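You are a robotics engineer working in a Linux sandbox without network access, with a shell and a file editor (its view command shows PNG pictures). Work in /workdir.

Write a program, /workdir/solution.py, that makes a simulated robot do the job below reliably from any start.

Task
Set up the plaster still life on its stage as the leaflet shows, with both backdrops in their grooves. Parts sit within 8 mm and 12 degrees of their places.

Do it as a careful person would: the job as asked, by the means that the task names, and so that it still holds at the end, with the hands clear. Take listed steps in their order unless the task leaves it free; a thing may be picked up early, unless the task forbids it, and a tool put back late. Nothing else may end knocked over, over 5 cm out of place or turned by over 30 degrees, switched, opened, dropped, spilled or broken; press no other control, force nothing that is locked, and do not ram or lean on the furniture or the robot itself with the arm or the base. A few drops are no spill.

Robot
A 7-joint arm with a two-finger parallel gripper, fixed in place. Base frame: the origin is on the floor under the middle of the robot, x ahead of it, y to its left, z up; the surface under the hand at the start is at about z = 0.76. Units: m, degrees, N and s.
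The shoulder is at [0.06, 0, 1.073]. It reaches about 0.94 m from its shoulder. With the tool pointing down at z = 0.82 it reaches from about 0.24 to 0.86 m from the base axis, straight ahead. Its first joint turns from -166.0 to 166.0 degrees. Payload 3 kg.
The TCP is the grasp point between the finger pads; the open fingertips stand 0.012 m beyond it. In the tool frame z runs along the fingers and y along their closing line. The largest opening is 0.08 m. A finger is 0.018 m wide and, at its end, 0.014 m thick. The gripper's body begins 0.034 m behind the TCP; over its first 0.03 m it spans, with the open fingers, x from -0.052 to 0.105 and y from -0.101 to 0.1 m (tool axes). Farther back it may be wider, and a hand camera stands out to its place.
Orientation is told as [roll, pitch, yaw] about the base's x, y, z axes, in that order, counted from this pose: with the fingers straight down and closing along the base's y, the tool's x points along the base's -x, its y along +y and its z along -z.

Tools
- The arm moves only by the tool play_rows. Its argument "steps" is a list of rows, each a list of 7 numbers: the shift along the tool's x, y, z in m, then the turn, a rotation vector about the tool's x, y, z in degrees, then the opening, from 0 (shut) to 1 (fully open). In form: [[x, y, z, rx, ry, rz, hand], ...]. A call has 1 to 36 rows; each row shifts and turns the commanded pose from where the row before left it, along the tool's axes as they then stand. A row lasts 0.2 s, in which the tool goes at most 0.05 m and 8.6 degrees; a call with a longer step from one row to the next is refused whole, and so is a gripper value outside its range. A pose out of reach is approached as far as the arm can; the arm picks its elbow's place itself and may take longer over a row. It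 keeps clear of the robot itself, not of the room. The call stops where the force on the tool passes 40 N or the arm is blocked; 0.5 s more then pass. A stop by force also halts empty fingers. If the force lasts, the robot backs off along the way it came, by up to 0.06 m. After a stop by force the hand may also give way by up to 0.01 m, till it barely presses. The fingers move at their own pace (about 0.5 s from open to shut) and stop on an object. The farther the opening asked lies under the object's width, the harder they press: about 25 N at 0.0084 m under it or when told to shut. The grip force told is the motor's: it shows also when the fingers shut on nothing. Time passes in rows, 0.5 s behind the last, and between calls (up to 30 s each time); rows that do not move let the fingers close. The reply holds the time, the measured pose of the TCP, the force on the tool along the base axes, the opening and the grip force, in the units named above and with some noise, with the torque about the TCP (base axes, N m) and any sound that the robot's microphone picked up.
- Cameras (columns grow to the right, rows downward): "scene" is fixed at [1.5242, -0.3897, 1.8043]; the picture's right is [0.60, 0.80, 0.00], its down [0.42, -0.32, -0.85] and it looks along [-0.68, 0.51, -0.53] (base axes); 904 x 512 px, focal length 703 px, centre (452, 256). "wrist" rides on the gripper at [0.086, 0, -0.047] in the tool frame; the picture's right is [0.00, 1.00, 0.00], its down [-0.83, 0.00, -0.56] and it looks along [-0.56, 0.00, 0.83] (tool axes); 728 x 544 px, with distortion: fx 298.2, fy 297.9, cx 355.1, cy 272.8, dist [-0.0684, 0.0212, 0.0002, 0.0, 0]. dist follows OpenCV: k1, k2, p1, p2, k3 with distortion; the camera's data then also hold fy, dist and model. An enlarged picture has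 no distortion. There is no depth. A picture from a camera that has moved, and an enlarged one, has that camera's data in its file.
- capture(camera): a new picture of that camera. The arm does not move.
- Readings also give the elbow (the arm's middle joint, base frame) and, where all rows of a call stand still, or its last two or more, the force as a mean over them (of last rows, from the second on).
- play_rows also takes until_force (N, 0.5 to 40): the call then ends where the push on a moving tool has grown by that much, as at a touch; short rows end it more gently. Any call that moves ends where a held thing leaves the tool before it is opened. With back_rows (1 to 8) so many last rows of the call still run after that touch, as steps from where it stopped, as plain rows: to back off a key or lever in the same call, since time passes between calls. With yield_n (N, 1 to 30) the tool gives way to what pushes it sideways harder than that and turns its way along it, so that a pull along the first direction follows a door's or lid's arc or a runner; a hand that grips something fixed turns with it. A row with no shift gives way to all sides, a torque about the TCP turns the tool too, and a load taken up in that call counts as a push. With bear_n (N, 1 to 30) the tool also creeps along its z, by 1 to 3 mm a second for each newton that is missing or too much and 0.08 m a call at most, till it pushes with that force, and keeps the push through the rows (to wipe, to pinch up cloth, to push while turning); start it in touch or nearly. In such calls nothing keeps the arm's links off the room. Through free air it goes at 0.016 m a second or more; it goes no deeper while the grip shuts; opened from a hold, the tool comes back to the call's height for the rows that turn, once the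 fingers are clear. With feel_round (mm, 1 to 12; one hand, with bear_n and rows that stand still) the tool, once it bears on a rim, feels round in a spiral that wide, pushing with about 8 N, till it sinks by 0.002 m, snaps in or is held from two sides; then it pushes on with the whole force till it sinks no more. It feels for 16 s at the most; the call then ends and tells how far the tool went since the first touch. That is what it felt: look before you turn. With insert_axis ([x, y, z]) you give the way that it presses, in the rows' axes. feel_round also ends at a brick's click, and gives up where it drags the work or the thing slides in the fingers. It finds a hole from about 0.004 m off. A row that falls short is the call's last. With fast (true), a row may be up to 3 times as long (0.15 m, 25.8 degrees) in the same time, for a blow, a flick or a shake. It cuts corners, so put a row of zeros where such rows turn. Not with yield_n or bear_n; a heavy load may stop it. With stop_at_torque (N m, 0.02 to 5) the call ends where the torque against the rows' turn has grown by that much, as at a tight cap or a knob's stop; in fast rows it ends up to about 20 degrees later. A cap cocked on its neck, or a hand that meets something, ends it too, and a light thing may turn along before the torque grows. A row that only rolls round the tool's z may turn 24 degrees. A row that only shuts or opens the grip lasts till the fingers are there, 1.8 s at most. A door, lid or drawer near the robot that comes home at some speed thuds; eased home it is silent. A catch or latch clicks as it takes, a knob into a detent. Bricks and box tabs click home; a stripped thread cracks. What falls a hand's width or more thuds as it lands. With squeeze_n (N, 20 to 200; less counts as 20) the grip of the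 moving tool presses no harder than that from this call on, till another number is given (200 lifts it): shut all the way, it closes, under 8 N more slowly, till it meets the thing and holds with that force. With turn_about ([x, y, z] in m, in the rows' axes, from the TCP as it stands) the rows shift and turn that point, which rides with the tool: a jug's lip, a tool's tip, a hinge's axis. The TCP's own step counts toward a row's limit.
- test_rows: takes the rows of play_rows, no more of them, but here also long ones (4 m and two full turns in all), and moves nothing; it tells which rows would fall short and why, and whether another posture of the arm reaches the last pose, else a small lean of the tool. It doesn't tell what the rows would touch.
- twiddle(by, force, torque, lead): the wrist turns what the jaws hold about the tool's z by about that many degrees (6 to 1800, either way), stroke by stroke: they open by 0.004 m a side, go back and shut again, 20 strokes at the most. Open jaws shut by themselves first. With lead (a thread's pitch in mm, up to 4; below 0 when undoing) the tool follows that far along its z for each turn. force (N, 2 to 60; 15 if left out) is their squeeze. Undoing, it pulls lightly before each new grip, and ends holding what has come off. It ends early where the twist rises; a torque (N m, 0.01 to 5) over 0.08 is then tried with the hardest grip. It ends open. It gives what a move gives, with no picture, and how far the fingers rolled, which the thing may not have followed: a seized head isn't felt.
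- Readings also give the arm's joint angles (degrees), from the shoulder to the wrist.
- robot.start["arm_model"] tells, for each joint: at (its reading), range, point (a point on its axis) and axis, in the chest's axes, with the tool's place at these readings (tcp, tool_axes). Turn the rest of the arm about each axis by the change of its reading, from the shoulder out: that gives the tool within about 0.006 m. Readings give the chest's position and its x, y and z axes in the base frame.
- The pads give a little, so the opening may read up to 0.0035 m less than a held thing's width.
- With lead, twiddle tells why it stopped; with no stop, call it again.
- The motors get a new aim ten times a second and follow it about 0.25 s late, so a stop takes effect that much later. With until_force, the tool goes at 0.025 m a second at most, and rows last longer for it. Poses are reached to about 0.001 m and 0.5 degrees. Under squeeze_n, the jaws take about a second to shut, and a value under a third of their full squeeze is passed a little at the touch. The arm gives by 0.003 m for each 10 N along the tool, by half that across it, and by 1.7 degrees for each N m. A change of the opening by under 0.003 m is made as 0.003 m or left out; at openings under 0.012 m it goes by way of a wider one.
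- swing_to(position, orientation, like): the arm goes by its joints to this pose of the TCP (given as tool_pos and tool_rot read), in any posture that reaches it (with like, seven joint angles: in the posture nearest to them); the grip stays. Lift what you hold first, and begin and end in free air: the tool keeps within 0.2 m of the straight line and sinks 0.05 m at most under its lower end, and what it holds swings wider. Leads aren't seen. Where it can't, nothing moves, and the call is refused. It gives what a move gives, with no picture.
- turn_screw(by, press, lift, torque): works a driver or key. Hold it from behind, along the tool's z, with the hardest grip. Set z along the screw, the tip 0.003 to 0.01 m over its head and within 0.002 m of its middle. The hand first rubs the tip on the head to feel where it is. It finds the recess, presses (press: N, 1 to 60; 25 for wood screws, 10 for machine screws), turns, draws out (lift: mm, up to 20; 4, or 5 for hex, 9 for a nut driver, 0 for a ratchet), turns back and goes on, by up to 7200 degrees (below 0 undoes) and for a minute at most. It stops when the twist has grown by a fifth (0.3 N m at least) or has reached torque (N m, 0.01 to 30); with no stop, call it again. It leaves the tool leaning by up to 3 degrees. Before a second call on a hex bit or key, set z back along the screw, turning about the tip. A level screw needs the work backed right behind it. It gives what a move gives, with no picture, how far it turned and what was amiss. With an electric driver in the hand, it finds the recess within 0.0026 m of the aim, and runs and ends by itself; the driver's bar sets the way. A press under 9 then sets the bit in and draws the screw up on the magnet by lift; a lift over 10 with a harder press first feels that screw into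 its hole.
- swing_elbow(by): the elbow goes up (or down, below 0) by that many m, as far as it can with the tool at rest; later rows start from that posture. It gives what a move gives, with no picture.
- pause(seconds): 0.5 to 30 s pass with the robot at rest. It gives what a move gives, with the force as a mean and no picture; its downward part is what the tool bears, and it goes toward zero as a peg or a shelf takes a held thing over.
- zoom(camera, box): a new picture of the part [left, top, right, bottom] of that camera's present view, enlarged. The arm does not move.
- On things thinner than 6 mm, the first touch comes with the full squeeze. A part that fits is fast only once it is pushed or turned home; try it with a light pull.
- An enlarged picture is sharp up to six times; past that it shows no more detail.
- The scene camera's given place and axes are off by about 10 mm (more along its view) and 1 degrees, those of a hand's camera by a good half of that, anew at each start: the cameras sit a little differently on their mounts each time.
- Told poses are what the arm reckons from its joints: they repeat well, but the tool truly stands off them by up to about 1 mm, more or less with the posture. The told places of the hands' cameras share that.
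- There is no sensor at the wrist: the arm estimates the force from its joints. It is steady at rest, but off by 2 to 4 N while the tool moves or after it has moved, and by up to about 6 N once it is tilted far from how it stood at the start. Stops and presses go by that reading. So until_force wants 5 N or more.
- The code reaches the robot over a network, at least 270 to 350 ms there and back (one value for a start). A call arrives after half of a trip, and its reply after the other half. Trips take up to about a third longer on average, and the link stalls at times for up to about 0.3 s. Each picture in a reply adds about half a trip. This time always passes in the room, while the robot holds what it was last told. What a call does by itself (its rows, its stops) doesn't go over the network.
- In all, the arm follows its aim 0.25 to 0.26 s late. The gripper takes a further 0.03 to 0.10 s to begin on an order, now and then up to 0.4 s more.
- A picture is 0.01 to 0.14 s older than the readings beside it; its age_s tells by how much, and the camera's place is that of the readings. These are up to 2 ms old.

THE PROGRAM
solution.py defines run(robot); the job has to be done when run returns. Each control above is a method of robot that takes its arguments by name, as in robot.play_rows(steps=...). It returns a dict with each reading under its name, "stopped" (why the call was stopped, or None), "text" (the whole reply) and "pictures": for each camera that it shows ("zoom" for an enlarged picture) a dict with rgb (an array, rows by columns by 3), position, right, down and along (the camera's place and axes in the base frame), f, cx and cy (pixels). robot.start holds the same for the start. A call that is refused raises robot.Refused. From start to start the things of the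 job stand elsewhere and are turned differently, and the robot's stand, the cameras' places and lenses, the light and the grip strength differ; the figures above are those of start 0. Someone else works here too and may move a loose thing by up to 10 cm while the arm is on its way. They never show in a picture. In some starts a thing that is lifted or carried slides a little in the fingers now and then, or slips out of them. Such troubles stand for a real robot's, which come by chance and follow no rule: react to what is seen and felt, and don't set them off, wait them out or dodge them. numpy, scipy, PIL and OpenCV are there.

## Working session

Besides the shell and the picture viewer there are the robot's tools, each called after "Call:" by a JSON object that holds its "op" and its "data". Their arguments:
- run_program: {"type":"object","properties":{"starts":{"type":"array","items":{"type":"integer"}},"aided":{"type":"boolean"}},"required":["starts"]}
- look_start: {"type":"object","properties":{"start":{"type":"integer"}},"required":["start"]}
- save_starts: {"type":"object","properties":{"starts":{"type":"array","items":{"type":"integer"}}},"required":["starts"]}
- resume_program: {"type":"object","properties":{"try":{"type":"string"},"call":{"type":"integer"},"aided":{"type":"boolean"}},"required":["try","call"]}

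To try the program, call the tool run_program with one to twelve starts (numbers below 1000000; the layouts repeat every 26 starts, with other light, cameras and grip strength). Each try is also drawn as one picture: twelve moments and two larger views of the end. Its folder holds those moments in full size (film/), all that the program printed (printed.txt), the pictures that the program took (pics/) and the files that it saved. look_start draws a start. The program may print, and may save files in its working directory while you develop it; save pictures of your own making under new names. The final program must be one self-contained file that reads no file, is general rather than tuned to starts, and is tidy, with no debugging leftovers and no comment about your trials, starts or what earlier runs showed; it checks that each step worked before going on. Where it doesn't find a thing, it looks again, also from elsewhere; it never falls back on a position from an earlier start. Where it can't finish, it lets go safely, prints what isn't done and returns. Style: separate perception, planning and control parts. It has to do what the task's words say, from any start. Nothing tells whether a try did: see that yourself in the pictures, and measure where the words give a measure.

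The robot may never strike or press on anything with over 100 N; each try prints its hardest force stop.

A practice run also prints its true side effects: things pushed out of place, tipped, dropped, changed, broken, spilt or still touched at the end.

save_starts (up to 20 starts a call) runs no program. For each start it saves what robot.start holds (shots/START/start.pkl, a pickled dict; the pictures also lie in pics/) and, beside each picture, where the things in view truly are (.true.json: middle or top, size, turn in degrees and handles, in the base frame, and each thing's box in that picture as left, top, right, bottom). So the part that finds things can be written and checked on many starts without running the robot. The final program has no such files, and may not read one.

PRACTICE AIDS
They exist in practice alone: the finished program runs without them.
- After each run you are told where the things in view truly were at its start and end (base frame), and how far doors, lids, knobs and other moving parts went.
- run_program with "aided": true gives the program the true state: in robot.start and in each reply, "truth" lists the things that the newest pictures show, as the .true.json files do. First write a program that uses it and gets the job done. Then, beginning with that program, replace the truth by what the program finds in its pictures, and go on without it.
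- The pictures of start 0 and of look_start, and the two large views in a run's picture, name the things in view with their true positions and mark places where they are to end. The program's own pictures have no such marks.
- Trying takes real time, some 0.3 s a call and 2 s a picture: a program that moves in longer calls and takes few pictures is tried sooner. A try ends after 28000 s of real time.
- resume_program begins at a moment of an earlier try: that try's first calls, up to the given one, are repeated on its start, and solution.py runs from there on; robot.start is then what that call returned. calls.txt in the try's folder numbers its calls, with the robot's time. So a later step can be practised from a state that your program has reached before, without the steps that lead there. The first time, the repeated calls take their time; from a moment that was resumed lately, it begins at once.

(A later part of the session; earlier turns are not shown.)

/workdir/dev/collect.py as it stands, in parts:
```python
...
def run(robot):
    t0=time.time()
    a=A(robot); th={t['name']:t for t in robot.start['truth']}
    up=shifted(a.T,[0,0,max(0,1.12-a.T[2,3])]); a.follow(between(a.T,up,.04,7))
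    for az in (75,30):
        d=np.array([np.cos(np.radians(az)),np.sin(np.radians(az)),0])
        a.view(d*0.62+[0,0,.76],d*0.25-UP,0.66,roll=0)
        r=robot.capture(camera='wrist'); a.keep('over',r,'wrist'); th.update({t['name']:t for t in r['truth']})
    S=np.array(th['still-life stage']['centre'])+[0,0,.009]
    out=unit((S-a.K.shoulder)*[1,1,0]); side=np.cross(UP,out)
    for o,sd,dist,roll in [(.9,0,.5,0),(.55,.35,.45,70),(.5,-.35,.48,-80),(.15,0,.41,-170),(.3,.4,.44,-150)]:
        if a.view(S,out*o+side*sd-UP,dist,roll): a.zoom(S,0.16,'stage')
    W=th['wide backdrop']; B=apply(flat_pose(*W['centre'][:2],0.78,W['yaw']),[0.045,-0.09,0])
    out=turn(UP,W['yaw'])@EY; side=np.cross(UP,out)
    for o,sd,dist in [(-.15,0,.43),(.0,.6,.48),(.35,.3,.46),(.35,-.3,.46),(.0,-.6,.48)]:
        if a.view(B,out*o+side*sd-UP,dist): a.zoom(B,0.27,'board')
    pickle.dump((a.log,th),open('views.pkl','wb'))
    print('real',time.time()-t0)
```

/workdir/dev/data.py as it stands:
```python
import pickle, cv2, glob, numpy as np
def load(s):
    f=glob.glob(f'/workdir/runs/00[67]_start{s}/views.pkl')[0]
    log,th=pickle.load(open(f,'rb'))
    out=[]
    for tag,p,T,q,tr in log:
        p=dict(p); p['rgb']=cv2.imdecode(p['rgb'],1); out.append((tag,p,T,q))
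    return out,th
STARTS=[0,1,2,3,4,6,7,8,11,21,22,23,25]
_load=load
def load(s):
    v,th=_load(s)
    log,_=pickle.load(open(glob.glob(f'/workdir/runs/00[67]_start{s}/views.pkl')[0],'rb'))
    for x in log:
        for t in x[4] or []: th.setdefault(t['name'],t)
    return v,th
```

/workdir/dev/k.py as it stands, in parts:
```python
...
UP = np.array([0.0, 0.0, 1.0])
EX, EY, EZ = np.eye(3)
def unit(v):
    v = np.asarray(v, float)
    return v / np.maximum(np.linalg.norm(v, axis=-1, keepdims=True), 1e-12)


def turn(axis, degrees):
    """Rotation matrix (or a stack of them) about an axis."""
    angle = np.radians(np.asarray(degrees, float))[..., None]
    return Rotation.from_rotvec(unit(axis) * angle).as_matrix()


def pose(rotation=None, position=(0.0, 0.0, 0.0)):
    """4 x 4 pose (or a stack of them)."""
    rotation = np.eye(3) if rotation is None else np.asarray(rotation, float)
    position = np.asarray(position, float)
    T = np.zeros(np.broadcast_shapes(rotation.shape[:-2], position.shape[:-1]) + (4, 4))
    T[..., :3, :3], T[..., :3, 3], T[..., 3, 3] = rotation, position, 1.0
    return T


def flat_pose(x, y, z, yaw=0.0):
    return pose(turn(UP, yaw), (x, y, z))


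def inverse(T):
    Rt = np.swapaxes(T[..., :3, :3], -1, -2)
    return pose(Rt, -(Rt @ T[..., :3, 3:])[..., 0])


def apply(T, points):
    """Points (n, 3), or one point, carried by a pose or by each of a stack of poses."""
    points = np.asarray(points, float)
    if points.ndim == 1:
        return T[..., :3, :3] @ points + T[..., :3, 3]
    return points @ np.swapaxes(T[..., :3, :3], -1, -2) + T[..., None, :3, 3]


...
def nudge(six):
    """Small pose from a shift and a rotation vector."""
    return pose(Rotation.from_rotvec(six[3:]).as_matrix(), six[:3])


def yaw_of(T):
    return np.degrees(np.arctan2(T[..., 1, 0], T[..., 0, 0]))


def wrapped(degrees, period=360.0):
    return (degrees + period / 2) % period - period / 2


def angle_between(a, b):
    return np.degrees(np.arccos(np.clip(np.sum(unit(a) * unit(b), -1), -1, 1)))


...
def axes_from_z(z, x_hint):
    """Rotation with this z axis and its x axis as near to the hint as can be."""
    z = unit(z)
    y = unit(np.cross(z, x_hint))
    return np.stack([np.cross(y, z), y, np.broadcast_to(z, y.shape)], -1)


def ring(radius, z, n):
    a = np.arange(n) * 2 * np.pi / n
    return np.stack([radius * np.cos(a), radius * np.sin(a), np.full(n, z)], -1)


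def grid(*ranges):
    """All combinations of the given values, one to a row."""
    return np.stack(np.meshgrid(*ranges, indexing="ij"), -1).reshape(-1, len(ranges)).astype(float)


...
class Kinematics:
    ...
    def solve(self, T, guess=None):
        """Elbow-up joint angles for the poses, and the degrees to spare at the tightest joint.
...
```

```bash
cd /workdir && cat > src/20_vision.py <<'EOF'


# ======================================================================================
# Perception: pictures, and fitting the edges of a known shape to them
# ======================================================================================

def ramp(x, zero, one):
    return np.clip((x - zero) / (one - zero), 0, 1)


class Camera:
    """What is learnt about the hand camera: the error of its mount, its colour cast and gain."""

    def __init__(self):
        self.error = np.eye(4)
        self.neutral = 0.1
        self.level = 70.0


class View:
    """One picture of the hand camera, freed of distortion, with the hand masked out."""

    def __init__(self, picture, camera, tool, opening):
        self.camera, self.tool = camera, tool
        self.f, self.centre = picture["f"], np.array([picture["cx"], picture["cy"]])
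        axes = np.stack([picture["right"], picture["down"], picture["along"]], 1)
        self.told = pose(Rotation.from_matrix(axes).as_matrix(), picture["position"])
        rgb = picture["rgb"]
        if np.any(picture.get("dist", 0)):
            ideal = np.array([[self.f, 0, self.centre[0]], [0, self.f, self.centre[1]], [0, 0, 1]])
            real = ideal.copy()
            real[1, 1] = picture.get("fy", self.f)
            rgb = cv2.undistort(rgb, real, np.asarray(picture["dist"], float), None, ideal)
        self.rgb = rgb
        self.clear = self._outside_hand(opening)
        self._layers = {}

    @property
    def pose(self):
        return self.told @ self.camera.error

    @property
    def eye(self):
        return self.pose[:3, 3]

    def project(self, points):
        T = self.pose
        local = (points - T[:3, 3]) @ T[:3, :3]
        return self.centre + self.f * local[..., :2] / np.maximum(local[..., 2:], 1e-3)

    def _outside_hand(self, opening):
        mask = np.ones(self.rgb.shape[:2], np.uint8)
        blocks = hand_blocks(opening)
        for k in range(BLOCKS_IN_VIEW):
            corners = apply(self.tool @ blocks.poses[k], CORNERS * (blocks.halves[k] + 0.002))
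            pixels = np.clip(self.project(corners), -20000, 20000).astype(np.int32)
            cv2.fillConvexPoly(mask, cv2.convexHull(pixels), 0)
        return mask

    def colour_terms(self):
        """Smoothed picture, its warmth (log of red over blue) and its brightness."""
        smooth = cv2.GaussianBlur(self.rgb.astype(np.float32), (0, 0), 0.7)
        return smooth, np.log((smooth[..., 0] + 6) / (smooth[..., 2] + 6)), smooth.mean(2)

    def layer(self, material):
        """Red, green, blue and how much each pixel looks like the material."""
        key = (material, self.camera.neutral)
        if key not in self._layers:
            smooth, warmth, light = self.colour_terms()
            likeness = MATERIALS[material](warmth - self.camera.neutral, light / self.camera.level)
            if len(self._layers) > 1:
                self._layers.pop(next(iter(self._layers)))
            self._layers[key] = np.dstack([smooth, likeness]).astype(np.float32)
        return self._layers[key]

    def sample(self, image, points):
        """The image's values where the points appear; zero outside of it."""
        pixels = self.project(points).reshape(-1, 2).astype(np.float32)
        padded = np.zeros((len(pixels) // 1024 + 1, 1024, 2), np.float32)
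        padded.reshape(-1, 2)[:len(pixels)] = pixels
        values = cv2.remap(image, padded, None, cv2.INTER_LINEAR)
        return values.reshape((-1,) + image.shape[2:])[:len(pixels)].reshape(points.shape[:-1] + image.shape[2:])

    def sees(self, points, screens=None):
        """Which points lie in the picture, behind neither the hand nor any of the screens."""
        seen = self.sample(self.clear, points) > 0
        if screens is not None:
            seen &= ~screens.crossed(self.eye, points)
        return seen

    def likeness(self, material, points):
        return self.sample(self.layer(material), points)[..., 3]


MATERIALS = {
    "cloth": lambda warm, light: ramp(warm, 0.6, 0.9),
    "wood": lambda warm, light: ramp(warm, 0.14, 0.26) * ramp(warm, 0.8, 0.6),
    "plaster": lambda warm, light: ramp(warm, 0.32, 0.18) * ramp(warm, -0.45, -0.3) * ramp(light, 1.0, 1.35),
    "slate": lambda warm, light: ramp(warm, 0.15, 0.0) * ramp(warm, -0.5, -0.35) * ramp(light, 1.7, 1.3),
    "navy": lambda warm, light: ramp(warm, -0.2, -0.33),
    "grey": lambda warm, light: ramp(warm, 0.28, 0.16) * ramp(warm, -0.32, -0.2) * ramp(light, 2.0, 1.5),
    "paper": lambda warm, light: ramp(warm, 0.3, 0.18) * ramp(warm, -0.3, -0.15) * ramp(light, 0.9, 1.3),
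}

SMOOTH, SHARP, PAINTED = range(3)


class Outline:
    """Points along a shape's edges, each with its direction and the normals of its two faces.

    For a painted edge the second normal points from its light side to its dark side."""

    def __init__(self, material, spacing):
        self.material, self.spacing = material, spacing
        self.rows = np.zeros((0, 14))

    def add_edge(self, a, b, normal, other, kind):
        a, b = np.asarray(a, float), np.asarray(b, float)
        length = np.linalg.norm(b - a)
        n = max(1, int(round(length / self.spacing)))
        points = a + (np.arange(n)[:, None] + 0.5) / n * (b - a)
        rest = np.concatenate([unit(b - a), normal, other, [length / n, kind]])
        self.rows = np.vstack([self.rows, np.hstack([points, np.tile(rest, (n, 1))])])

    def add_solid(self, vertices):
        hull = ConvexHull(vertices)
        normals = hull.equations[:, :3]
        for i, neighbours in enumerate(hull.neighbors):
            for k, j in enumerate(neighbours):
                bend = angle_between(normals[i], normals[j])
                if i < j and bend > 0.5:
                    a, b = vertices[np.delete(hull.simplices[i], k)]
                    self.add_edge(a, b, normals[i], normals[j], SHARP if bend > 25 else SMOOTH)
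        return self

    def add_patch(self, corners, normal, dark):
        """A flat polygon that is darker, or lighter, than what lies round it."""
        for a, b in zip(corners, np.roll(corners, -1, 0)):
            out = unit(np.cross(b - a, normal))
            out *= np.sign(out @ (a - corners.mean(0)))
            self.add_edge(a, b, normal, -out if dark else out, PAINTED)
        return self

    def visible(self, T, eye):
        """The edge points that show from the eye, for a stack of poses.

        Gives each one's pose number, place, normal across the line of sight, length and kind;
        points on the silhouette count as SMOOTH."""
        rows, kind = self.rows, self.rows[:, 13]
        sight = apply(inverse(T), eye)[:, None] - rows[:, :3]
        front = np.sum(sight * rows[:, 6:9], -1) > 0
        other = np.sum(sight * rows[:, 9:12], -1) > 0
        rim = (front != other) & (kind != PAINTED)
        k, i = np.nonzero(rim | (front & ((kind == PAINTED) | (other & (kind == SHARP)))))
        across = np.cross(rows[i, 3:6], unit(sight[k, i]))
        length = rows[i, 12] * np.linalg.norm(across, axis=1)
        out = rows[i, 9:12] + rows[i, 6:9] * (kind[i, None] != PAINTED)
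        across = unit(across) * np.where(np.sum(across * out, 1, keepdims=True) < 0, -1, 1)
        R = T[k, :3, :3]
        return (k, np.einsum("nij,nj->ni", R, rows[i, :3]) + T[k, :3, 3], np.einsum("nij,nj->ni", R, across),
                length, np.where(rim[k, i], SMOOTH, kind[i]))


class BallOutline:
    """The silhouette of a ball."""

    material = "plaster"

    def __init__(self, radius):
        self.radius, self.circle = radius, ring(1.0, 0.0, 40)

    def visible(self, T, eye):
        sight = eye - T[:, :3, 3]
        sin = self.radius / np.linalg.norm(sight, axis=1)[:, None, None]
        frame = pose(axes_from_z(sight, [0.6, 0.8, 0.0]))
        normals = (apply(frame, self.circle) * np.sqrt(1 - np.minimum(sin, 1) ** 2) + sin * unit(sight)[:, None])
        k = np.repeat(np.arange(len(T)), len(self.circle))
        normals = normals.reshape(-1, 3)
        length = np.full(len(k), 2 * np.pi * self.radius / len(self.circle))
        return k, T[k, :3, 3] + self.radius * normals, normals, length, np.full(len(k), SMOOTH)


Matches = namedtuple("Matches", "pose_number point normal length offset strength")


def match_edges(view, outline, T, reach, screens=None):
    """For each visible edge point, how far across it the picture shows that edge, and how clearly."""
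    found = outline.visible(T, view.eye)
    seen = view.sees(found[1], screens)
    k, points, normals, length, kind = (a[seen] for a in found)
    if len(k) == 0:
        return Matches(k, points, normals, length, length, length)
    pixel = np.median((points - view.eye) @ view.pose[:3, 2]) / view.f
    step = max(reach / 8, 0.8 * pixel)
    n = max(2, int(np.ceil(reach / step)))
    offsets = np.arange(-n - 3, n + 4) * step
    profile = view.sample(view.layer(outline.material), points[:, None] + offsets[:, None] * normals[:, None])
    colour, likeness = profile[..., :3], profile[..., 3]
    drop = colour[:, 1:-3] - colour[:, 3:-1]
    change = np.sqrt(np.einsum("nkc,nkc->nk", drop, drop) / 3)
    painted = kind == PAINTED
    change[painted] = np.maximum(drop[painted].mean(2), 0)
    left, middle, right = change[:, :-2], change[:, 1:-1], change[:, 2:]
    contrast = middle / (colour[:, 3:-3, 1] + 25)
    inside, outside = likeness[:, :-6], likeness[:, 6:]
    fits = np.where((kind == SMOOTH)[:, None], inside * (1 - 0.4 * outside), 0.8 * np.minimum(inside, outside))
    fits[painted] = 1
    strength = fits * contrast ** 2 / (contrast ** 2 + 0.005) * ((middle >= left) & (middle > right))
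    liking = strength * np.sqrt(np.minimum(contrast, 0.4)) * np.exp(-(offsets[3:-3] / (n * step)) ** 2)
    best = (np.arange(len(k)), liking.argmax(1))
    bend = np.minimum(left[best] - 2 * middle[best] + right[best], -1e-6)
    offset = offsets[3:-3][best[1]] + step * np.clip(0.5 * (left[best] - right[best]) / bend, -0.5, 0.5)
    return Matches(k, points, normals, length, offset, strength[best])


FREE = np.eye(6)
ON_LEVEL = FREE[[0, 1, 5]]


def fit_poses(outline, T, views, reaches, freedom=FREE, screens=None):
    """Moves each of a stack of poses till the shape's edges lie on those in the views.

    The rows of freedom are the shifts and turns (base axes, about the shape's middle) allowed."""
    T = np.array(T).reshape(-1, 4, 4)
    damping = freedom @ np.diag([1e-3] * 3 + [2e-6] * 3) @ freedom.T
    for reach in reaches:
        m = Matches(*map(np.concatenate, zip(*(match_edges(v, outline, T, reach, screens) for v in views))))
        k = m.pose_number
        J = np.hstack([m.normal, np.cross(m.point - T[k, :3, 3], m.normal)]) @ freedom.T
        summing = csr_matrix((m.length * m.strength, (k, np.arange(len(k)))), (len(T), len(k)))
        move = np.zeros((len(T), len(freedom)))
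        for scale in (0.6 * reach, 0.3 * reach, 0.2 * reach):
            miss = m.offset - np.sum(J * move[k], 1)
            Jw = J / (1 + (miss[:, None] / scale) ** 2)
            normal = summing @ (Jw[:, :, None] * J[:, None]).reshape(len(k), len(freedom) ** 2)
            right = summing @ (Jw * m.offset[:, None])
            move = np.linalg.solve(normal.reshape(-1, *damping.shape) + damping, right[..., None])[..., 0]
        move = move @ freedom
        T = pose(Rotation.from_rotvec(move[:, 3:]).as_matrix() @ T[:, :3, :3], T[:, :3, 3] + move[:, :3])
    return T


def edge_support(outline, T, views, tolerance=0.001, screens=None):
    """For each pose, the share (0 to 1) of the shape's visible edges that the views bear out."""
    T = np.reshape(T, (-1, 4, 4))
    borne, total = np.zeros(len(T)), np.full(len(T), 0.02)
    for view in views:
        m = match_edges(view, outline, T, 2 * tolerance, screens)
        borne += np.bincount(m.pose_number, m.length * m.strength * np.exp(-0.5 * (m.offset / tolerance) ** 2), len(T))
        total += np.bincount(m.pose_number, m.length, len(T))
    return borne / total


def best_fit(outline, T, views, reaches, freedom=FREE, screens=None):
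    """Fits many first guesses, dropping the worse ones on the way; gives the best and its support."""
    T = np.reshape(T, (-1, 4, 4))
    for i in range(0, len(reaches), 2):
        T = fit_poses(outline, T, views, reaches[i:i + 2], freedom, screens)
        tolerance = max(0.001, reaches[i:i + 2][-1] / 4)
        support = edge_support(outline, T, views, tolerance, screens)
        order = np.argsort(-support)
        T = T[order[:max(2, len(T) // 3)]]
    return T[0], support[order[0]]
EOF
cat > src/15_things.py <<'EOF'


# ======================================================================================
# The shapes of the hand and of the things (m)
# ======================================================================================

CORNERS = grid([-1, 1], [-1, 1], [-1, 1])


class Blocks:
    """A set of boxes, each given by its pose and its half sizes."""

    def __init__(self, poses=(), halves=()):
        self.poses, self.halves = np.reshape(poses, (-1, 4, 4)), np.reshape(halves, (-1, 3))

    def __add__(self, other):
        return Blocks(np.concatenate([self.poses, other.poses]), np.concatenate([self.halves, other.halves]))

    def __getitem__(self, which):
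        return Blocks(self.poses[which], self.halves[which])

    def moved(self, T):
        return Blocks(T @ self.poses, self.halves)

    def distance(self, points):
        """From each point to the nearest box; negative inside one."""
        nearest = np.full(points.shape[:-1], 1.0)
        for T, half in zip(self.poses, self.halves):
            out = np.abs((points - T[:3, 3]) @ T[:3, :3]) - half
            nearest = np.minimum(nearest, np.linalg.norm(np.maximum(out, 0), axis=-1) + np.minimum(out.max(-1), 0))
        return nearest

    def crossed(self, eye, points):
        """Whether the line of sight to each point passes through a box."""
        hit = np.zeros(points.shape[:-1], bool)
        for T, half in zip(self.poses, self.halves):
            start, way = (eye - T[:3, 3]) @ T[:3, :3], (points - eye) @ T[:3, :3] + 1e-12
            a, b = (-half - start) / way, (half - start) / way
            enter, leave = np.minimum(a, b).max(-1), np.maximum(a, b).min(-1)
            hit |= (enter < leave) & (enter < 0.995) & (leave > 0)
        return hit


def span(x, y, z):
    """The box between these limits, given in mm."""
    limits = np.sort(np.array([x, y, z], float), 1) / 1000
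    return Blocks(pose(None, limits.mean(1)), np.diff(limits)[:, 0] / 2)


def slanted(axis, degrees, middle, half):
    """A turned box, given in mm."""
    return Blocks(pose(turn(axis, degrees), np.array(middle) / 1000), np.array(half) / 1000)


FULL_OPENING = 0.08
FINGER_BLOCKS = 6
BLOCKS_IN_VIEW = 7


def hand_blocks(opening):
    """The hand in the tool frame: fingers first, then its body, its camera and the wrist."""
    blocks = Blocks()
    for side in (1, -1):
        pad = opening * 500
        blocks += span((-9, 9), (side * pad, side * (pad + 14.5)), (-7, 12))
        blocks += slanted(EX, side * 31, (0, side * (pad + 15), -15), (10, 5.5, 13))
        blocks += span((-10.5, 10.5), (side * (pad + 10), side * (pad + 26.5)), (-34, -24))
    return (blocks + span((-19, 19), (-101, 101), (-62, -34)) + span((-23, 23), (-101, 106), (-112, -62))
            + span((-53, -19), (-17, 17), (-80, -43)) + slanted(EY, -34, (92, 0, -62), (14, 14, 18))
            + slanted(EY, -21, (55, 0, -83), (36, 6, 6)) + span((-42, 42), (-90, 46), (-160, -104)))
EOF
cat > src/30_finding.py <<'EOF'


# ======================================================================================
# Perception: finding the things
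# ======================================================================================

TABLE = 0.76

STAGE_HALF = np.array([0.12, 0.085, 0.009])
BOARD_HALF = np.array([0.16, 0.095, 0.008])
GROOVE_DEPTH = 0.012
GROOVE_HALF_WIDTH = 0.0023
LINE_HALF_WIDTH = 0.0008


def rectangle(half_x, half_y, z=0.0):
    return np.array([[half_x, half_y, z], [-half_x, half_y, z], [-half_x, -half_y, z], [half_x, -half_y, z]])


def slab_corners(half):
    """Corners of a slab whose frame lies in the middle of its top."""
    return CORNERS * half - half[2] * UP


GROOVES = {"wide": flat_pose(0.008, 0.075, 0), "narrow": flat_pose(-0.108, 0.0, 0, 90)}
GL={"wide":0.101,"narrow":0.066}
MARKS = {"cube": flat_pose(-0.048, 0.023, 0, 30), "tube": flat_pose(0.062, 0.03, 0), "prism": flat_pose(0.012, -0.044, 0)}


def stage_outline():
    outline = Outline("slate", 0.005).add_solid(slab_corners(STAGE_HALF))
    for name, T in GROOVES.items():
        outline.add_patch(apply(T, rectangle(GL[name], GROOVE_HALF_WIDTH)), UP, dark=True)
    for side in (1, -1):
        out = 0.002 + side * LINE_HALF_WIDTH
        for name, corners in (("cube", rectangle(0.024 + out, 0.024 + out)), ("tube", ring(0.021 + out, 0, 36)),
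                              ("prism", ring(0.026 + side * LINE_HALF_WIDTH / np.cos(np.pi / 6), 0, 6))):
            outline.add_patch(apply(MARKS[name], corners), UP, dark=side < 0)
    return outline


def calibrate(camera, stage, views, reaches=(0.012, 0.008, 0.005, 0.003, 0.002, 0.001, 0.001)):
    """Finds the error of the camera's mount together with the stage's pose, from several views of it."""
    outline = stage_outline()
    for reach in reaches:
        rows, offsets, weights = [], [], []
        for view in views:
            m = match_edges(view, outline, stage[None], reach)
            R = view.pose[:3, :3]
            rows.append(np.hstack([m.normal, np.cross(m.point - stage[:3, 3], m.normal),
                                   -m.normal @ R, -np.cross(m.point - view.eye, m.normal) @ R]))
            offsets.append(m.offset)
            weights.append(m.length * m.strength)
        J, offset, weight = map(np.concatenate, (rows, offsets, weights))
        J = np.delete(J, [3, 4], 1)
        move = np.zeros(10)
        for scale in (0.6 * reach, 0.3 * reach, 0.2 * reach):
            Jw = J * (weight / (1 + ((offset - J @ move) / scale) ** 2))[:, None]
            move = np.linalg.solve(Jw.T @ J + 1e-5 * np.eye(10), Jw.T @ offset)
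        stage = pose(turn(UP, np.degrees(move[3])) @ stage[:3, :3], stage[:3, 3] + move[:3])
        camera.error = camera.error @ nudge(move[4:])
    return stage
EOF
cat > dev/head.py <<'EOF'
import numpy as np, cv2, time, pickle, json
from collections import namedtuple
from scipy.sparse import csr_matrix
from scipy.spatial import ConvexHull
from scipy.spatial.transform import Rotation
STRETCHED_ELBOW=32.0
EOF
cat > dev/mk.sh <<'EOF'
cd /workdir; cat dev/head.py src/1*.py src/2*.py src/3*.py src/4*.py > dev/k.py
EOF
sh dev/mk.sh; cd dev; cat > t_cal.py <<'EOF'
from data import *; from k import *
np.set_printoptions(precision=2,suppress=True,linewidth=150)
for s in STARTS:
    v,th=load(s); cam=Camera(); t=th['still-life stage']; t0=time.time()
    views=[View(p,cam,T,0.08) for tag,p,T,q in v if tag=='stage']
    S=flat_pose(*t['centre'][:2],0.778,t['yaw'])
    S2=calibrate(cam,S,views); o=stage_outline()
    per=[(fit_poses(o,S2,[x],[.002,.001,.001],ON_LEVEL)[0][:2,3]-S2[:2,3])*1000 for x in views]
    print(s,'stage',(S2[:3,3]-S[:3,3])*1000,'%.1f'%wrapped(yaw_of(S2)-yaw_of(S)),'cam',cam.error[:3,3]*1000,Rotation.from_matrix(cam.error[:3,:3]).as_rotvec(degrees=True),'sup',edge_support(o,S2,views),'per',np.linalg.norm(per,axis=1),'%.1fs'%(time.time()-t0))
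EOF
python3 t_cal.py
```

```text
0 stage [-2.14  0.74 -1.33] 0.1 cam [ -2.22   3.24 -14.75] [-0.62  0.04 -0.08] sup [0.71] per [0.16 0.23 0.17 0.07 0.47] 0.5s
1 stage [-0.35  1.14 -2.99] 0.3 cam [-0.73 -2.64 -2.46] [0.16 0.32 0.26] sup [0.71] per [0.02 0.08 0.11 0.07 0.1 ] 0.3s
2 stage [ 0.42  0.3  -1.3 ] 0.1 cam [ 2.57 -3.04  5.64] [ 0.03 -0.16  0.01] sup [0.78] per [0.07 0.2  0.23 0.12 0.15] 0.4s
3 stage [-0.37 -2.36 -0.12] -0.3 cam [ 5.22 -0.66 -8.24] [0.49 0.3  0.38] sup [0.73] per [0.24 0.18 0.34 0.08 0.45] 0.3s
4 stage [ 1.48  1.42 -2.93] -0.4 cam [ 3.91  7.1  -9.05] [ 0.67  0.21 -0.18] sup [0.7] per [0.04 0.17 0.09 0.27 0.13] 0.3s
6 stage [-0.23 -0.72 -2.38] -0.6 cam [1.44 4.77 6.83] [-0.02  0.05  0.16] sup [0.75] per [0.05 0.13 0.21 0.05 0.15] 0.4s
7 stage [-0.55  0.79 -2.71] -0.4 cam [-1.25  1.8   2.44] [ 0.11 -0.09  0.14] sup [0.73] per [0.03 0.09 0.31 0.27 0.12] 0.5s
8 stage [-1.86 -1.38 -2.95] 0.3 cam [ 5.13  0.36 -5.88] [-0.22 -0.31  0.03] sup [0.73] per [0.02 0.07 0.09 0.11 0.05] 0.5s
11 stage [ 1.77  1.44 -1.82] -0.0 cam [-1.86 -2.74  1.85] [ 0.43 -0.56 -0.19] sup [0.74] per [0.12 0.13 0.04 0.1  0.08] 0.4s
21 stage [-0.97 -0.42 -3.82] -0.2 cam [ 2.37  3.82 -1.52] [-0.25 -0.2  -0.2 ] sup [0.73] per [0.18 0.19 0.07 0.06 0.35] 0.4s
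22 stage [ 0.5  -0.37 -1.62] -0.0 cam [2.48 0.46 4.06] [ 0.02  0.36 -0.53] sup [0.73] per [0.05 0.13 0.03 0.23 0.12] 0.4s
23 stage [ 1.85 -0.46 -2.36] -0.3 cam [ 8.8 -6.   3.7] [-0.07 -0.45 -0.34] sup [0.71] per [0.1  0.39 0.15 0.23 0.07] 0.4s
25 stage [-1.29 -0.61 -1.68] 0.3 cam [-3.32  3.03  0.33] [-0.1  -0.49  0.13] sup [0.73] per [0.22 0.15 0.07 0.12 0.16] 0.4s
```

```bash
cd /workdir/dev; cat > t_model.py <<'EOF'
from data import *; from k import *
np.set_printoptions(precision=2,suppress=True,linewidth=150)
acc={}; o=stage_outline(); ims=[]
for s in STARTS:
    v,th=load(s); cam=Camera(); t=th['still-life stage']
    views=[View(p,cam,T,0.08) for tag,p,T,q in v if tag=='stage']
    S2=calibrate(cam,flat_pose(*t['centre'][:2],0.778,t['yaw']),views)
    for x in views:
        P=fit_poses(o,S2,[x],[.002,.001,.001])
        a,b=np.meshgrid(np.arange(-130,130.01,.1),np.arange(-95,95.01,.1))
        pts=apply(P[0],np.stack([a,b,a*0],-1).reshape(-1,3)/1000).reshape(a.shape+(3,))
        u=x.project(pts).astype(np.float32)
        im=cv2.remap(x.rgb,u[...,0],u[...,1],cv2.INTER_CUBIC).astype(np.float32)
        acc=im/65+(acc if not isinstance(acc,dict) else 0)
np.save('stage_mean.npy',acc.astype(np.float16))
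g=acc.mean(2); from scipy.ndimage import map_coordinates, gaussian_filter1d
def prof(p,d,r,along=0):
    p=np.array(p,float); d=np.array(d,float); s=np.arange(-r,r,.02); t=np.array([-d[1],d[0]])
    P=p+s[:,None,None]*d+np.linspace(-along,along,21)[None,:,None]*t
    return s,map_coordinates(g,[(P[...,1]+95)*10,(P[...,0]+130)*10],order=1).mean(1)
def edges(p,d,r=4,along=0):
    s,v=prof(p,d,r,along); dv=gaussian_filter1d(v,8,order=1); return np.array([s[dv.argmax()],s[dv.argmin()]])
print('wide y',75+edges((8,75),(0,1),4,80),'x',-93+edges((-93,75),(1,0),4,1)[1],109+edges((109,75),(1,0),4,1)[0])
print('narrow x',-108+edges((-108,0),(1,0),4,50),'y',-66+edges((-108,-66),(0,1),4,1)[1],66+edges((-108,66),(0,1),4,1)[0])
for n,c,R,angs,al in (('cube',(-48,23),26,30+90*np.arange(4),18),('tube',(62,30),23,90*np.arange(4),1),('prism',(12,-44),22.52,30+60*np.arange(6),8)):
    for a in np.radians(angs):
        d=np.array([np.cos(a),np.sin(a)]); e=edges(c+R*d,d,3,al); print(n,int(np.degrees(a)+.5),'%.2f w %.2f'%(e.mean(),e[1]-e[0]),end=' | ')
    print()
for p,d in (((120,0),(1,0)),((-120,0),(-1,0)),((0,85),(0,1)),((0,-85),(0,-1))): print(p,edges(p,d,3,60))
EOF
python3 t_model.py
```

```text
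wide y [77.3  72.66] x -92.6 108.76
narrow x [-105.7  -110.36] y -65.02 66.46000000000001
cube 30 -0.24 w 1.60 | cube 120 -0.18 w 1.52 | cube 210 -0.02 w 1.60 | cube 300 -0.18 w 1.52 | 
tube 0 0.17 w 1.42 | tube 90 -0.93 w 1.30 | tube 180 -0.14 w 1.40 | tube 270 0.84 w 1.28 | 
prism 30 0.13 w 1.42 | prism 90 0.06 w 1.40 | prism 150 -0.09 w 1.42 | prism 210 0.12 w 1.44 | prism 270 0.18 w 1.40 | prism 330 0.20 w 1.56 | 
(120, 0) [2.72 0.26]
(-120, 0) [-0.78  0.24]
(0, 85) [2.66 1.38]
(0, -85) [ 2.62 -1.  ]
```

```bash
cd /workdir; sed -i 's/flat_pose(0.062, 0.03, 0)/flat_pose(0.062, 0.029, 0)/; s/flat_pose(-0.108, 0.0, 0, 90)/flat_pose(-0.108, 0.001, 0, 90)/; s/GL={"wide":0.101,"narrow":0.066}/GL={"wide":0.1007,"narrow":0.0657}/; s/LINE_HALF_WIDTH = 0.0008/LINE_HALF_WIDTH = 0.0007/' src/30_finding.py; sh dev/mk.sh; cd dev; sed -i "s/(62,30)/(62,29)/" t_model.py; python3 t_model.py; python3 t_cal.py; python3 -c "
import numpy as np, cv2
a=np.load('stage_mean.npy').astype(np.float32)[:,:,::-1]
cv2.imwrite('s.png',cv2.resize(np.clip(a*1.3,0,255).astype(np.uint8),None,fx=.4,fy=.4,interpolation=cv2.INTER_AREA)[::-1])"
```

```text
wide y [77.24 72.6 ] x -92.6 108.78
narrow x [-105.68 -110.36] y -64.89999999999999 66.56
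cube 30 -0.28 w 1.60 | cube 120 -0.16 w 1.52 | cube 210 -0.02 w 1.60 | cube 300 -0.15 w 1.54 | 
tube 0 0.18 w 1.40 | tube 90 -0.12 w 1.28 | tube 180 -0.10 w 1.40 | tube 270 0.06 w 1.28 | 
prism 30 0.00 w 1.40 | prism 90 -0.07 w 1.42 | prism 150 -0.12 w 1.44 | prism 210 0.20 w 1.44 | prism 270 0.32 w 1.40 | prism 330 0.24 w 1.56 | 
(120, 0) [2.7 0.2]
(-120, 0) [-0.78  0.24]
(0, 85) [2.64 1.3 ]
(0, -85) [ 2.64 -0.94]
0 stage [-2.05  0.76 -1.31] 0.2 cam [ -2.17   3.17 -14.84] [-0.63  0.04 -0.08] sup [0.73] per [0.15 0.28 0.15 0.05 0.48] 0.5s
1 stage [-0.25  1.1  -3.14] 0.3 cam [-0.87 -2.8  -2.44] [0.15 0.33 0.29] sup [0.73] per [0.03 0.09 0.11 0.08 0.12] 0.3s
2 stage [ 0.44  0.28 -1.28] 0.1 cam [ 2.53 -3.04  5.68] [ 0.03 -0.16  0.  ] sup [0.8] per [0.06 0.16 0.19 0.13 0.12] 0.5s
3 stage [-0.38 -2.28 -0.09] -0.3 cam [ 5.16 -0.86 -8.4 ] [0.46 0.3  0.41] sup [0.74] per [0.24 0.2  0.34 0.09 0.44] 0.5s
4 stage [ 1.49  1.33 -2.92] -0.4 cam [ 3.93  7.01 -9.12] [ 0.66  0.21 -0.17] sup [0.71] per [0.01 0.18 0.11 0.31 0.1 ] 0.5s
6 stage [-0.21 -0.76 -2.35] -0.6 cam [1.34 4.7  6.81] [-0.03  0.07  0.16] sup [0.76] per [0.06 0.15 0.23 0.08 0.17] 0.6s
7 stage [-0.55  0.83 -2.69] -0.4 cam [-1.17  1.71  2.42] [ 0.09 -0.1   0.16] sup [0.74] per [0.01 0.08 0.24 0.27 0.13] 0.5s
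8 stage [-1.83 -1.35 -2.93] 0.3 cam [ 5.4   0.33 -5.88] [-0.23 -0.35  0.04] sup [0.74] per [0.03 0.06 0.06 0.09 0.05] 0.6s
11 stage [ 1.7   1.38 -1.83] 0.0 cam [-1.97 -2.9   1.7 ] [ 0.41 -0.54 -0.19] sup [0.75] per [0.11 0.17 0.09 0.15 0.14] 0.5s
21 stage [-0.88 -0.45 -3.75] -0.2 cam [ 2.43  3.71 -1.7 ] [-0.26 -0.2  -0.19] sup [0.75] per [0.24 0.16 0.07 0.06 0.3 ] 0.3s
22 stage [ 0.5  -0.47 -1.61] 0.0 cam [2.45 0.51 4.09] [ 0.02  0.37 -0.54] sup [0.75] per [0.01 0.11 0.04 0.22 0.11] 0.3s
23 stage [ 1.77 -0.52 -2.31] -0.3 cam [ 8.71 -5.83  3.64] [-0.06 -0.45 -0.33] sup [0.73] per [0.09 0.38 0.15 0.23 0.08] 0.4s
25 stage [-1.28 -0.67 -1.76] 0.4 cam [-3.5   3.01  0.47] [-0.1  -0.47  0.13] sup [0.75] per [0.12 0.12 0.09 0.13 0.17] 0.5s
```

View /workdir/dev/s.png

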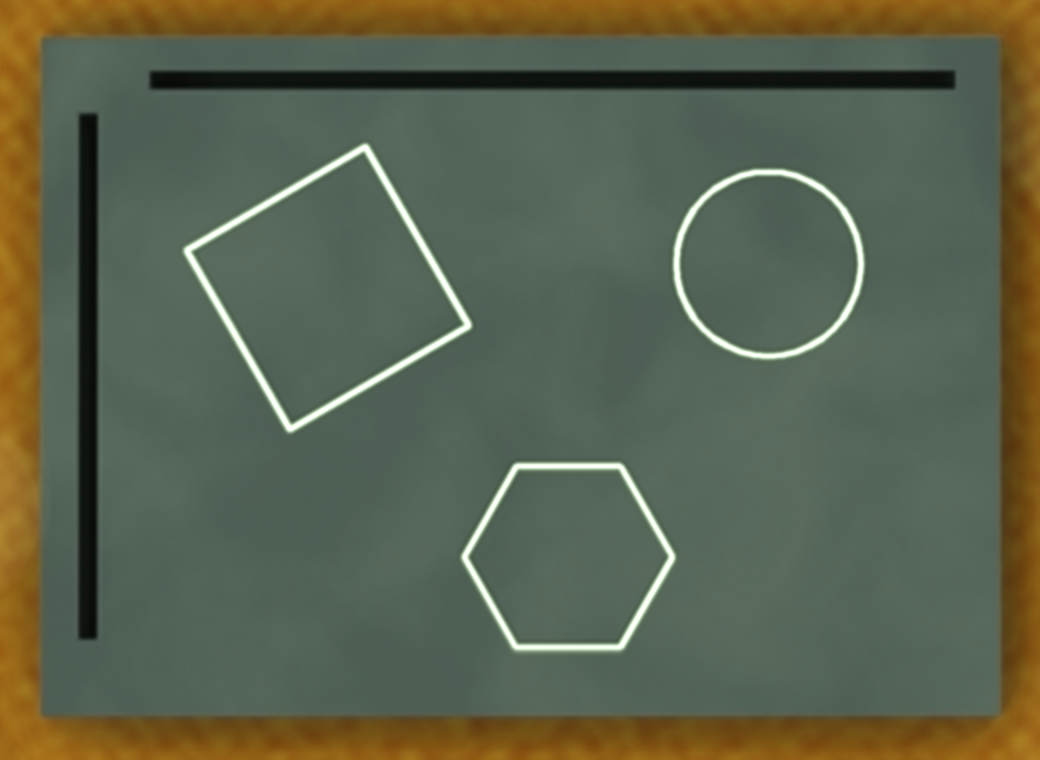

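```bash
cd /workdir; cat >> src/15_things.py <<'EOF'


def rectangle(half_x, half_y, z=0.0):
    return np.array([[half_x, half_y, z], [-half_x, half_y, z], [-half_x, -half_y, z], [half_x, -half_y, z]])


TABLE = 0.76

# The frames of the stage and of the cast board lie in the middle of their tops.
STAGE = span((-120, 120), (-85, 85), (-18, 0))
BOARD = span((-160, 160), (-95, 95), (-16, 0))
STAGE_TOP = TABLE + 0.018
BOARD_TOP = TABLE + 0.016
GROOVE_DEPTH = 0.012
GROOVE_HALF_WIDTH = 0.0023
GROOVE_END_PLAY = 0.0007
LINE_HALF_WIDTH = 0.0007
MARKS = {"cube": flat_pose(-0.0481, 0.0229, 0, 30), "tube": flat_pose(0.0621, 0.0289, 0),
         "prism": flat_pose(0.012, -0.0442, 0)}

# The leaflet's frame lies in the middle of its foot; the sheet leans back along y.
LEAFLET_LEAN = 28.0
LEAFLET_SHEET = slanted(EX, -LEAFLET_LEAN, turn(EX, -LEAFLET_LEAN) @ [0, 1, 148.5], (210, 1, 148.5))
LEAFLET = LEAFLET_SHEET + span((-210, 210), (0, 193), (0, 4))

# A backdrop's frame lies in its middle, with x along its width and z along its height.
Backdrop = namedtuple("Backdrop", "half material on_stage on_board")
BACKDROPS = {
    "wide backdrop": Backdrop(np.array([0.1, 0.002, 0.07]), "grey",
                              flat_pose(0.0081, 0.0749, 0.058), flat_pose(-0.045, 0.076, 0.058)),
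    "narrow backdrop": Backdrop(np.array([0.065, 0.002, 0.07]), "navy",
                                flat_pose(-0.108, 0.0009, 0.058, 90), flat_pose(0.078, 0.038, 0.058)),
}

# A plaster part's frame lies half way up its axis, z.
BALL_RADIUS = 0.022
BORE_RADIUS = 0.013
VERTICES = {
    "cube": CORNERS * 0.024,
    "tube": np.vstack([ring(0.021, 0.034, 32), ring(0.021, -0.034, 32)]),
    "cone": np.vstack([ring(0.022, -0.04, 32), [[0, 0, 0.04]]]),
    "ball": np.vstack([ring(BALL_RADIUS * np.cos(a), BALL_RADIUS * np.sin(a), 16)
                       for a in np.radians(np.arange(-90, 91, 22.5))]),
    "prism": np.vstack([ring(0.024, 0.026, 6), ring(0.024, -0.026, 6)]),
}
PARTS = tuple(VERTICES)
HALF_HEIGHT = {name: v[:, 2].max() for name, v in VERTICES.items()}
EOF
cat > src/30_finding.py <<'EOF'


# ======================================================================================
# Perception: finding the things
# ======================================================================================

COARSE = (0.02, 0.015, 0.01, 0.007, 0.004, 0.003, 0.002, 0.002)
FINE = (0.005, 0.003, 0.002, 0.0015)


def make_outlines():
    stage = Outline("slate", 0.005).add_solid(STAGE.corners())
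    for backdrop in BACKDROPS.values():
        slot = rectangle(backdrop.half[0] + GROOVE_END_PLAY, GROOVE_HALF_WIDTH, -backdrop.on_stage[2, 3])
        stage.add_patch(apply(backdrop.on_stage, slot), UP, dark=True)
    for out in (LINE_HALF_WIDTH, -LINE_HALF_WIDTH):
        for name, corners in (("cube", rectangle(0.0259 + out, 0.0259 + out)), ("tube", ring(0.023 + out, 0, 36)),
                              ("prism", ring(0.0261 + out / np.cos(np.pi / 6), 0, 6))):
            stage.add_patch(apply(MARKS[name], corners), UP, dark=out < 0)
    outlines = {"stage": stage, "board": Outline("wood", 0.01).add_solid(BOARD.corners()),
                "leaflet": Outline("paper", 0.01).add_solid(LEAFLET_SHEET.corners()),
                "ball": BallOutline(BALL_RADIUS)}
    for name, backdrop in BACKDROPS.items():
        outlines[name] = Outline(backdrop.material, 0.006).add_solid(CORNERS * backdrop.half)
    for name in ("cube", "tube", "cone", "prism"):
        outlines[name] = Outline("plaster", 0.006 if name in ("cube", "prism") else 0.009).add_solid(VERTICES[name])
    for z in (1, -1):
        outlines["tube"].add_patch(ring(BORE_RADIUS, z * HALF_HEIGHT["tube"], 20), z * UP, dark=True)
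    return outlines


OUTLINES = make_outlines()


def gauge_colours(camera, view):
    """First guess of the colour cast and the gain, from the light things in a wide picture."""
    _, warmth, light = view.colour_terms()
    bright = (light > np.percentile(light, 60)) & (warmth < 0.7) & (view.clear > 0)
    camera.neutral = float(np.median(warmth[bright])) - 0.06
    camera.level = 0.5 * float(np.percentile(light, 90))


def gauge_colours_on_stage(camera, stage, views):
    """The colour cast and the gain, from the stage's own colour."""
    points = apply(stage, grid(np.linspace(-0.09, 0.1, 12), np.linspace(-0.07, 0.06, 9), [0]))
    warmth, light = zip(*([np.median(v.sample(term, points)[v.sees(points)]) for term in v.colour_terms()[1:]]
                          for v in views if v.sees(points).any()))
    camera.neutral, camera.level = float(np.median(warmth)) + 0.15, float(np.median(light))


def search_level(views, probes, height, count):
    """The likeliest poses of a thing that stands level, anywhere within the arm's reach.

    A probe is a material and the points of the thing's frame where it should show."""
    cell, size, border = 0.01, 220, 45
    xy = (grid(np.arange(size), np.arange(size)) - size / 2) * cell
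    maps = {}
    for material, points in probes:
        for z in np.unique(points[:, 2].round(3)):
            plane = np.column_stack([xy, np.full(len(xy), height + z)])
            seen = np.array([v.sees(plane) for v in views])
            likeness = np.array([v.likeness(material, plane) for v in views])
            mean = (likeness * seen).sum(0) / np.maximum(seen.sum(0), 1)
            maps[material, z] = np.pad(mean.reshape(size, size).astype(np.float32), border)
    yaws = np.arange(0, 360, 6.0)
    scores = np.ones((len(yaws), size, size), np.float32)
    for score, yaw in zip(scores, yaws):
        for material, points in probes:
            cells = np.round(points @ turn(UP, yaw).T / cell).astype(int) + border
            score *= 0.1 + sum(maps[material, z][i:i + size, j:j + size]
                               for (i, j, _), z in zip(cells, points[:, 2].round(3))) / len(points)
    peaks = np.flatnonzero(scores == ndimage.maximum_filter(scores, 7, mode="wrap"))
    turns, cells = np.divmod(peaks[np.argsort(-scores.ravel()[peaks])[:count]], size * size)
    return pose(turn(UP, yaws[turns]), np.column_stack([xy[cells], np.full(len(cells), height)]))


def slab_probes(material, half_x, half_y):
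    inside = grid(np.linspace(-1, 1, 7) * (half_x - 0.012), np.linspace(-1, 1, 5) * (half_y - 0.012), [0])
    around = grid(np.linspace(-1, 1, 9), np.linspace(-1, 1, 7), [0])
    around = around[np.abs(around).max(1) == 1] * [half_x + 0.015, half_y + 0.015, 0]
    return [(material, inside), ("cloth", around)]


def find_stage(views, screens=None):
    guesses = search_level(views, slab_probes("slate", *STAGE.halves[0, :2]), STAGE_TOP, 8)
    guesses = np.concatenate([guesses, guesses @ pose(turn(UP, 180))])
    return best_fit(OUTLINES["stage"], guesses, views, COARSE, ON_LEVEL, screens)


def find_board(views):
    guesses = search_level(views, slab_probes("wood", *BOARD.halves[0, :2]), BOARD_TOP, 6)
    return best_fit(OUTLINES["board"], guesses, views, COARSE, ON_LEVEL)


def find_leaflet(views):
    lean = turn(EX, -LEAFLET_LEAN)
    sheet = grid(np.linspace(-0.195, 0.195, 9), [0], [0.015, 0.1, 0.19, 0.28]) @ lean.T
    around = np.vstack([grid(np.linspace(-0.2, 0.2, 9), [-0.02], [0]), grid([-0.23, 0.23], [0, 0.02, 0.04], [0])])
    guesses = search_level(views, [("paper", sheet), ("cloth", around)], TABLE, 8)
    return best_fit(OUTLINES["leaflet"], guesses, views, COARSE, ON_LEVEL)


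def calibrate(camera, stage, views):
    """Finds the error of the camera's mount, with the stage's pose, from several views of the stage."""
    for reach in (0.015, 0.01) + COARSE[3:] + (0.001, 0.001):
        rows, offsets, weights = [], [], []
        for view in views:
            m = match_edges(view, OUTLINES["stage"], stage[None], reach)
            R = view.pose[:3, :3]
            of_stage = np.hstack([m.normal, np.cross(m.point - stage[:3, 3], m.normal)]) @ ON_LEVEL.T
            rows.append(np.hstack([of_stage, -m.normal @ R, -np.cross(m.point - view.eye, m.normal) @ R]))
            offsets.append(m.offset)
            weights.append(m.length * m.strength)
        J, offset, weight = map(np.concatenate, (rows, offsets, weights))
        move = np.zeros(9)
        for scale in (0.6 * reach, 0.3 * reach, 0.2 * reach):
            Jw = J * (weight / (1 + ((offset - J @ move) / scale) ** 2))[:, None]
            move = np.linalg.solve(Jw.T @ J + np.diag([1e-3, 1e-3, 1e-5] + [3e-3] * 3 + [1e-4] * 3), Jw.T @ offset)
        stage = pose(turn(UP, np.degrees(move[2])) @ stage[:3, :3], stage[:3, 3] + [move[0], move[1], 0])
        camera.error = camera.error @ nudge(move[3:])
    return stage


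def plaster_spots(views, centre, radius, screens, solids, count):
    """Places near the centre where every view shows a patch of plaster with something else round it."""
    cell = 0.006
    steps = np.arange(-radius, radius, cell)
    heights = TABLE + np.array([0.02, 0.034, 0.048, 0.07, 0.09])
    points = grid(centre[0] + steps, centre[1] + steps, heights)
    cores, contrasts = [], []
    for view in views:
        white = view.layer("plaster")[..., 3]
        scale = view.f / max((np.append(centre[:2], BOARD_TOP) - view.eye) @ view.pose[:3, 2], 0.1)
        core = view.sample(cv2.GaussianBlur(white, (0, 0), 0.007 * scale), points)
        wide = view.sample(cv2.blur(white, (int(0.1 * scale),) * 2), points)
        seen = view.sees(points, screens)
        cores.append(np.where(seen, core, np.nan))
        contrasts.append(np.where(seen, core - wide, np.nan))
    seen = np.isfinite(cores).sum(0)
    core = np.nansum(cores, 0) / np.maximum(seen, 1)
    score = core ** 3 * np.nansum(contrasts, 0) / (seen + 1) * (solids.distance(points) > 0.012)
    score = score.reshape(len(steps), len(steps), len(heights))
    peaks = np.flatnonzero((score == ndimage.maximum_filter(score, (9, 9, 7))) & (score > 0.03))
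    return points[peaks[np.argsort(-score.ravel()[peaks])[:count]]]


def leaning(tilt, count):
    """Rotations that lean the z axis by this much, toward evenly spread sides."""
    return turn(UP, np.arange(count) * 360 / count) @ turn(EY, tilt)


def spun(rotations, degrees):
    return np.concatenate([rotations @ turn(UP, d) for d in degrees])


ATTITUDES = {
    "cube": np.concatenate([spun(leaning(0, 1), (0, 22, 45, 67)), spun(leaning(24, 8), (0, 30, 60))]),
    "tube": np.concatenate([leaning(0, 1), leaning(25, 6), leaning(55, 10), leaning(90, 16)[:8]]),
    "cone": np.concatenate([leaning(0, 1), leaning(25, 8), leaning(65, 8), leaning(105, 14)]),
    "ball": leaning(0, 1),
    "prism": spun(np.concatenate([leaning(0, 1), leaning(25, 6), leaning(90, 16)[:8]]), (0, 30)),
}


def plaster_support(name, T, views, screens):
    """How well the views bear out a part at this pose: its edges, and plaster all over its body."""
    body = apply(T, VERTICES[name].mean(0) * 0.2 + 0.7 * VERTICES[name])
    filled = [v.likeness("plaster", body)[v.sees(body, screens)] for v in views]
    filled = np.concatenate(filled + [[0.5]]).mean()
    sunk = ramp(TABLE - apply(T, VERTICES[name])[:, 2].min(), 0.003, 0.015)
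    return edge_support(OUTLINES[name], T, views, 0.001, screens)[0] * ramp(filled, 0.2, 0.85) * (1 - sunk)


def fit_part_at(name, spot, views, screens):
    """The best pose of this part, lying any way, at a spot of plaster; and its support."""
    R = ATTITUDES[name]
    middle = -0.02 * UP if name == "cone" else np.zeros(3)
    T, _ = best_fit(OUTLINES[name], pose(R, spot - R @ middle), views, COARSE, FREE, screens)
    return T, plaster_support(name, T, views, screens)


def find_parts(names, spots, views, screens):
    """Gives each named part the spot that it fits best, no two in one place: {name: (pose, support)}."""
    fits = [(name, *fit_part_at(name, spot, views, screens)) for spot in spots for name in names]
    found = {}
    for name, T, support in sorted(fits, key=lambda fit: -fit[2]):
        if name not in found and all(np.linalg.norm(T[:3, 3] - U[:3, 3]) > 0.035 for U, _ in found.values()):
            found[name] = (T, support)
    return found, fits
EOF
python3 - <<'EOF'
import re
p='/workdir/src/15_things.py'; s=open(p).read()
s=s.replace('''    def distance(self, points):''','''    def corners(self):
        return apply(self.poses, CORNERS * self.halves[:, None]).reshape(-1, 3)

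    def distance(self, points):''',1)
open(p,'w').write(s)
EOF
sed -i 's/^from scipy.sparse/from scipy import ndimage\nfrom scipy.sparse/' dev/head.py
sh dev/mk.sh; cd dev; cat > t_over.py <<'EOF'
from data import *; from k import *
np.set_printoptions(precision=1,suppress=True,linewidth=150)
def err(T,t,per=360,off=(0,0,0)): 
    G=flat_pose(*t['centre'],t['yaw'])@pose(None,off); return '%s %.1f'%((T[:2,3]-G[:2,3])*1000,wrapped(yaw_of(T)-t['yaw'],per))
for s in STARTS:
    v,th=load(s); cam=Camera(); t0=time.time()
    views=[View(p,cam,T,0.08) for tag,p,T,q in v if tag=='over']
    gauge_colours(cam,views[0]); n0=cam.neutral,cam.level
    S,ss=find_stage(views); o=f"{s} stage {err(S,th['still-life stage'])} {ss:.2f}"
    sv=[View(p,cam,T,0.08) for tag,p,T,q in v if tag=='stage']
    S=calibrate(cam,S,sv); gauge_colours_on_stage(cam,S,sv); o+=f" cal {err(S,th['still-life stage'])} {edge_support(OUTLINES['stage'],S,sv)[0]:.2f}"
    B,sb=find_board(views); o+=f" | board {err(B,th['cast board'],180)} {sb:.2f}"
    L,sl=find_leaflet(views); o+=f" | leaf {err(L,th['still-life leaflet'],360,(0,-.0965,0))} {sl:.2f}"
    print(o,'%.2f %.2f %d %d'%(n0[0],cam.neutral,n0[1],cam.level),'%.1fs'%(time.time()-t0))
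EOF
python3 t_over.py
```

```text
0 stage [-17.9  -6.1] 0.3 0.20 cal [-2.2  0.4] 0.1 0.73 | board [-2.1 -1.1] -0.2 0.27 | leaf [-0.6 -0.3] -0.1 0.35 0.17 0.14 77 73 4.3s
1 stage [4.  3.4] 0.2 0.19 cal [-0.2 -0.5] -0.1 0.66 | board [-0.8  0.1] -0.3 0.24 | leaf [ 1.3 -1. ] -0.2 0.27 0.12 0.11 77 73 2.5s
2 stage [2.  1.9] 0.2 0.33 cal [ 0.6 -0.3] 0.0 0.77 | board [1.3 1.3] 0.5 0.28 | leaf [0.7 1.1] -0.0 0.32 0.05 0.05 80 84 3.2s
3 stage [8.5 8.7] 0.1 0.21 cal [-0.4 -2.2] -0.3 0.75 | board [0.2 1.3] 1.3 0.15 | leaf [-0.5  0.4] 0.2 0.36 0.11 0.10 89 80 2.8s
4 stage [ 5.4 -0.3] -0.3 0.19 cal [ 1.9 -0.4] -0.9 0.67 | board [-0.4  2.1] -0.6 0.17 | leaf [ 5.1 12.6] -1.2 0.22 0.10 0.09 68 65 2.9s
6 stage [-3.8 -8.6] -0.5 0.42 cal [-0.7 -1.6] -1.0 0.72 | board [ 0.7 -3.3] 0.3 0.22 | leaf [ 0.8 -2.4] -0.5 0.27 0.18 0.12 61 59 2.9s
7 stage [-2.2 -0.1] -0.1 0.28 cal [-0.5 -0.1] -0.7 0.68 | board [ 0.4 -5. ] 2.8 0.09 | leaf [-324.9 -104.9] 89.3 0.10 0.11 0.09 74 72 3.0s
8 stage [-5.1 -2.3] 0.5 0.32 cal [-2.5 -2.3] -0.2 0.66 | board [ 1.2 -3.6] -0.0 0.19 | leaf [-307.9  160.2] 89.5 0.10 0.14 0.08 64 66 2.7s
11 stage [ 2.9 12.2] 0.1 0.26 cal [0.9 0.7] -0.3 0.70 | board [-1.1 -0.5] 0.0 0.18 | leaf [-0.4 -0.6] -0.3 0.27 0.03 -0.04 62 63 2.7s
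21 stage [-9.6 -8.8] -0.2 0.25 cal [-1.7 -1.8] -0.1 0.67 | board [-405.2  396.2] 2.3 0.28 | leaf [636.2 134.9] 86.7 0.16 0.15 0.12 66 62 2.7s
22 stage [ 4.5 -6.4] -0.7 0.34 cal [ 0.8 -1.5] -0.3 0.74 | board [-0.1 -1.3] -0.4 0.20 | leaf [5.3 1.1] 0.7 0.27 0.10 0.09 69 68 2.4s
23 stage [ 6.  -4.9] -0.6 0.38 cal [ 0.8 -1.7] -0.8 0.72 | board [ 2.6 -2.9] -0.4 0.23 | leaf [ 2.5 -1.3] -0.8 0.30 0.18 0.16 77 80 3.0s
25 stage [-10.7  -0.2] 0.5 0.24 cal [-1.1 -1.8] 0.0 0.72 | board [-1.3 -0.2] -0.2 0.23 | leaf [255.7 106.4] 68.6 0.10 0.07 0.06 65 66 2.4s
```

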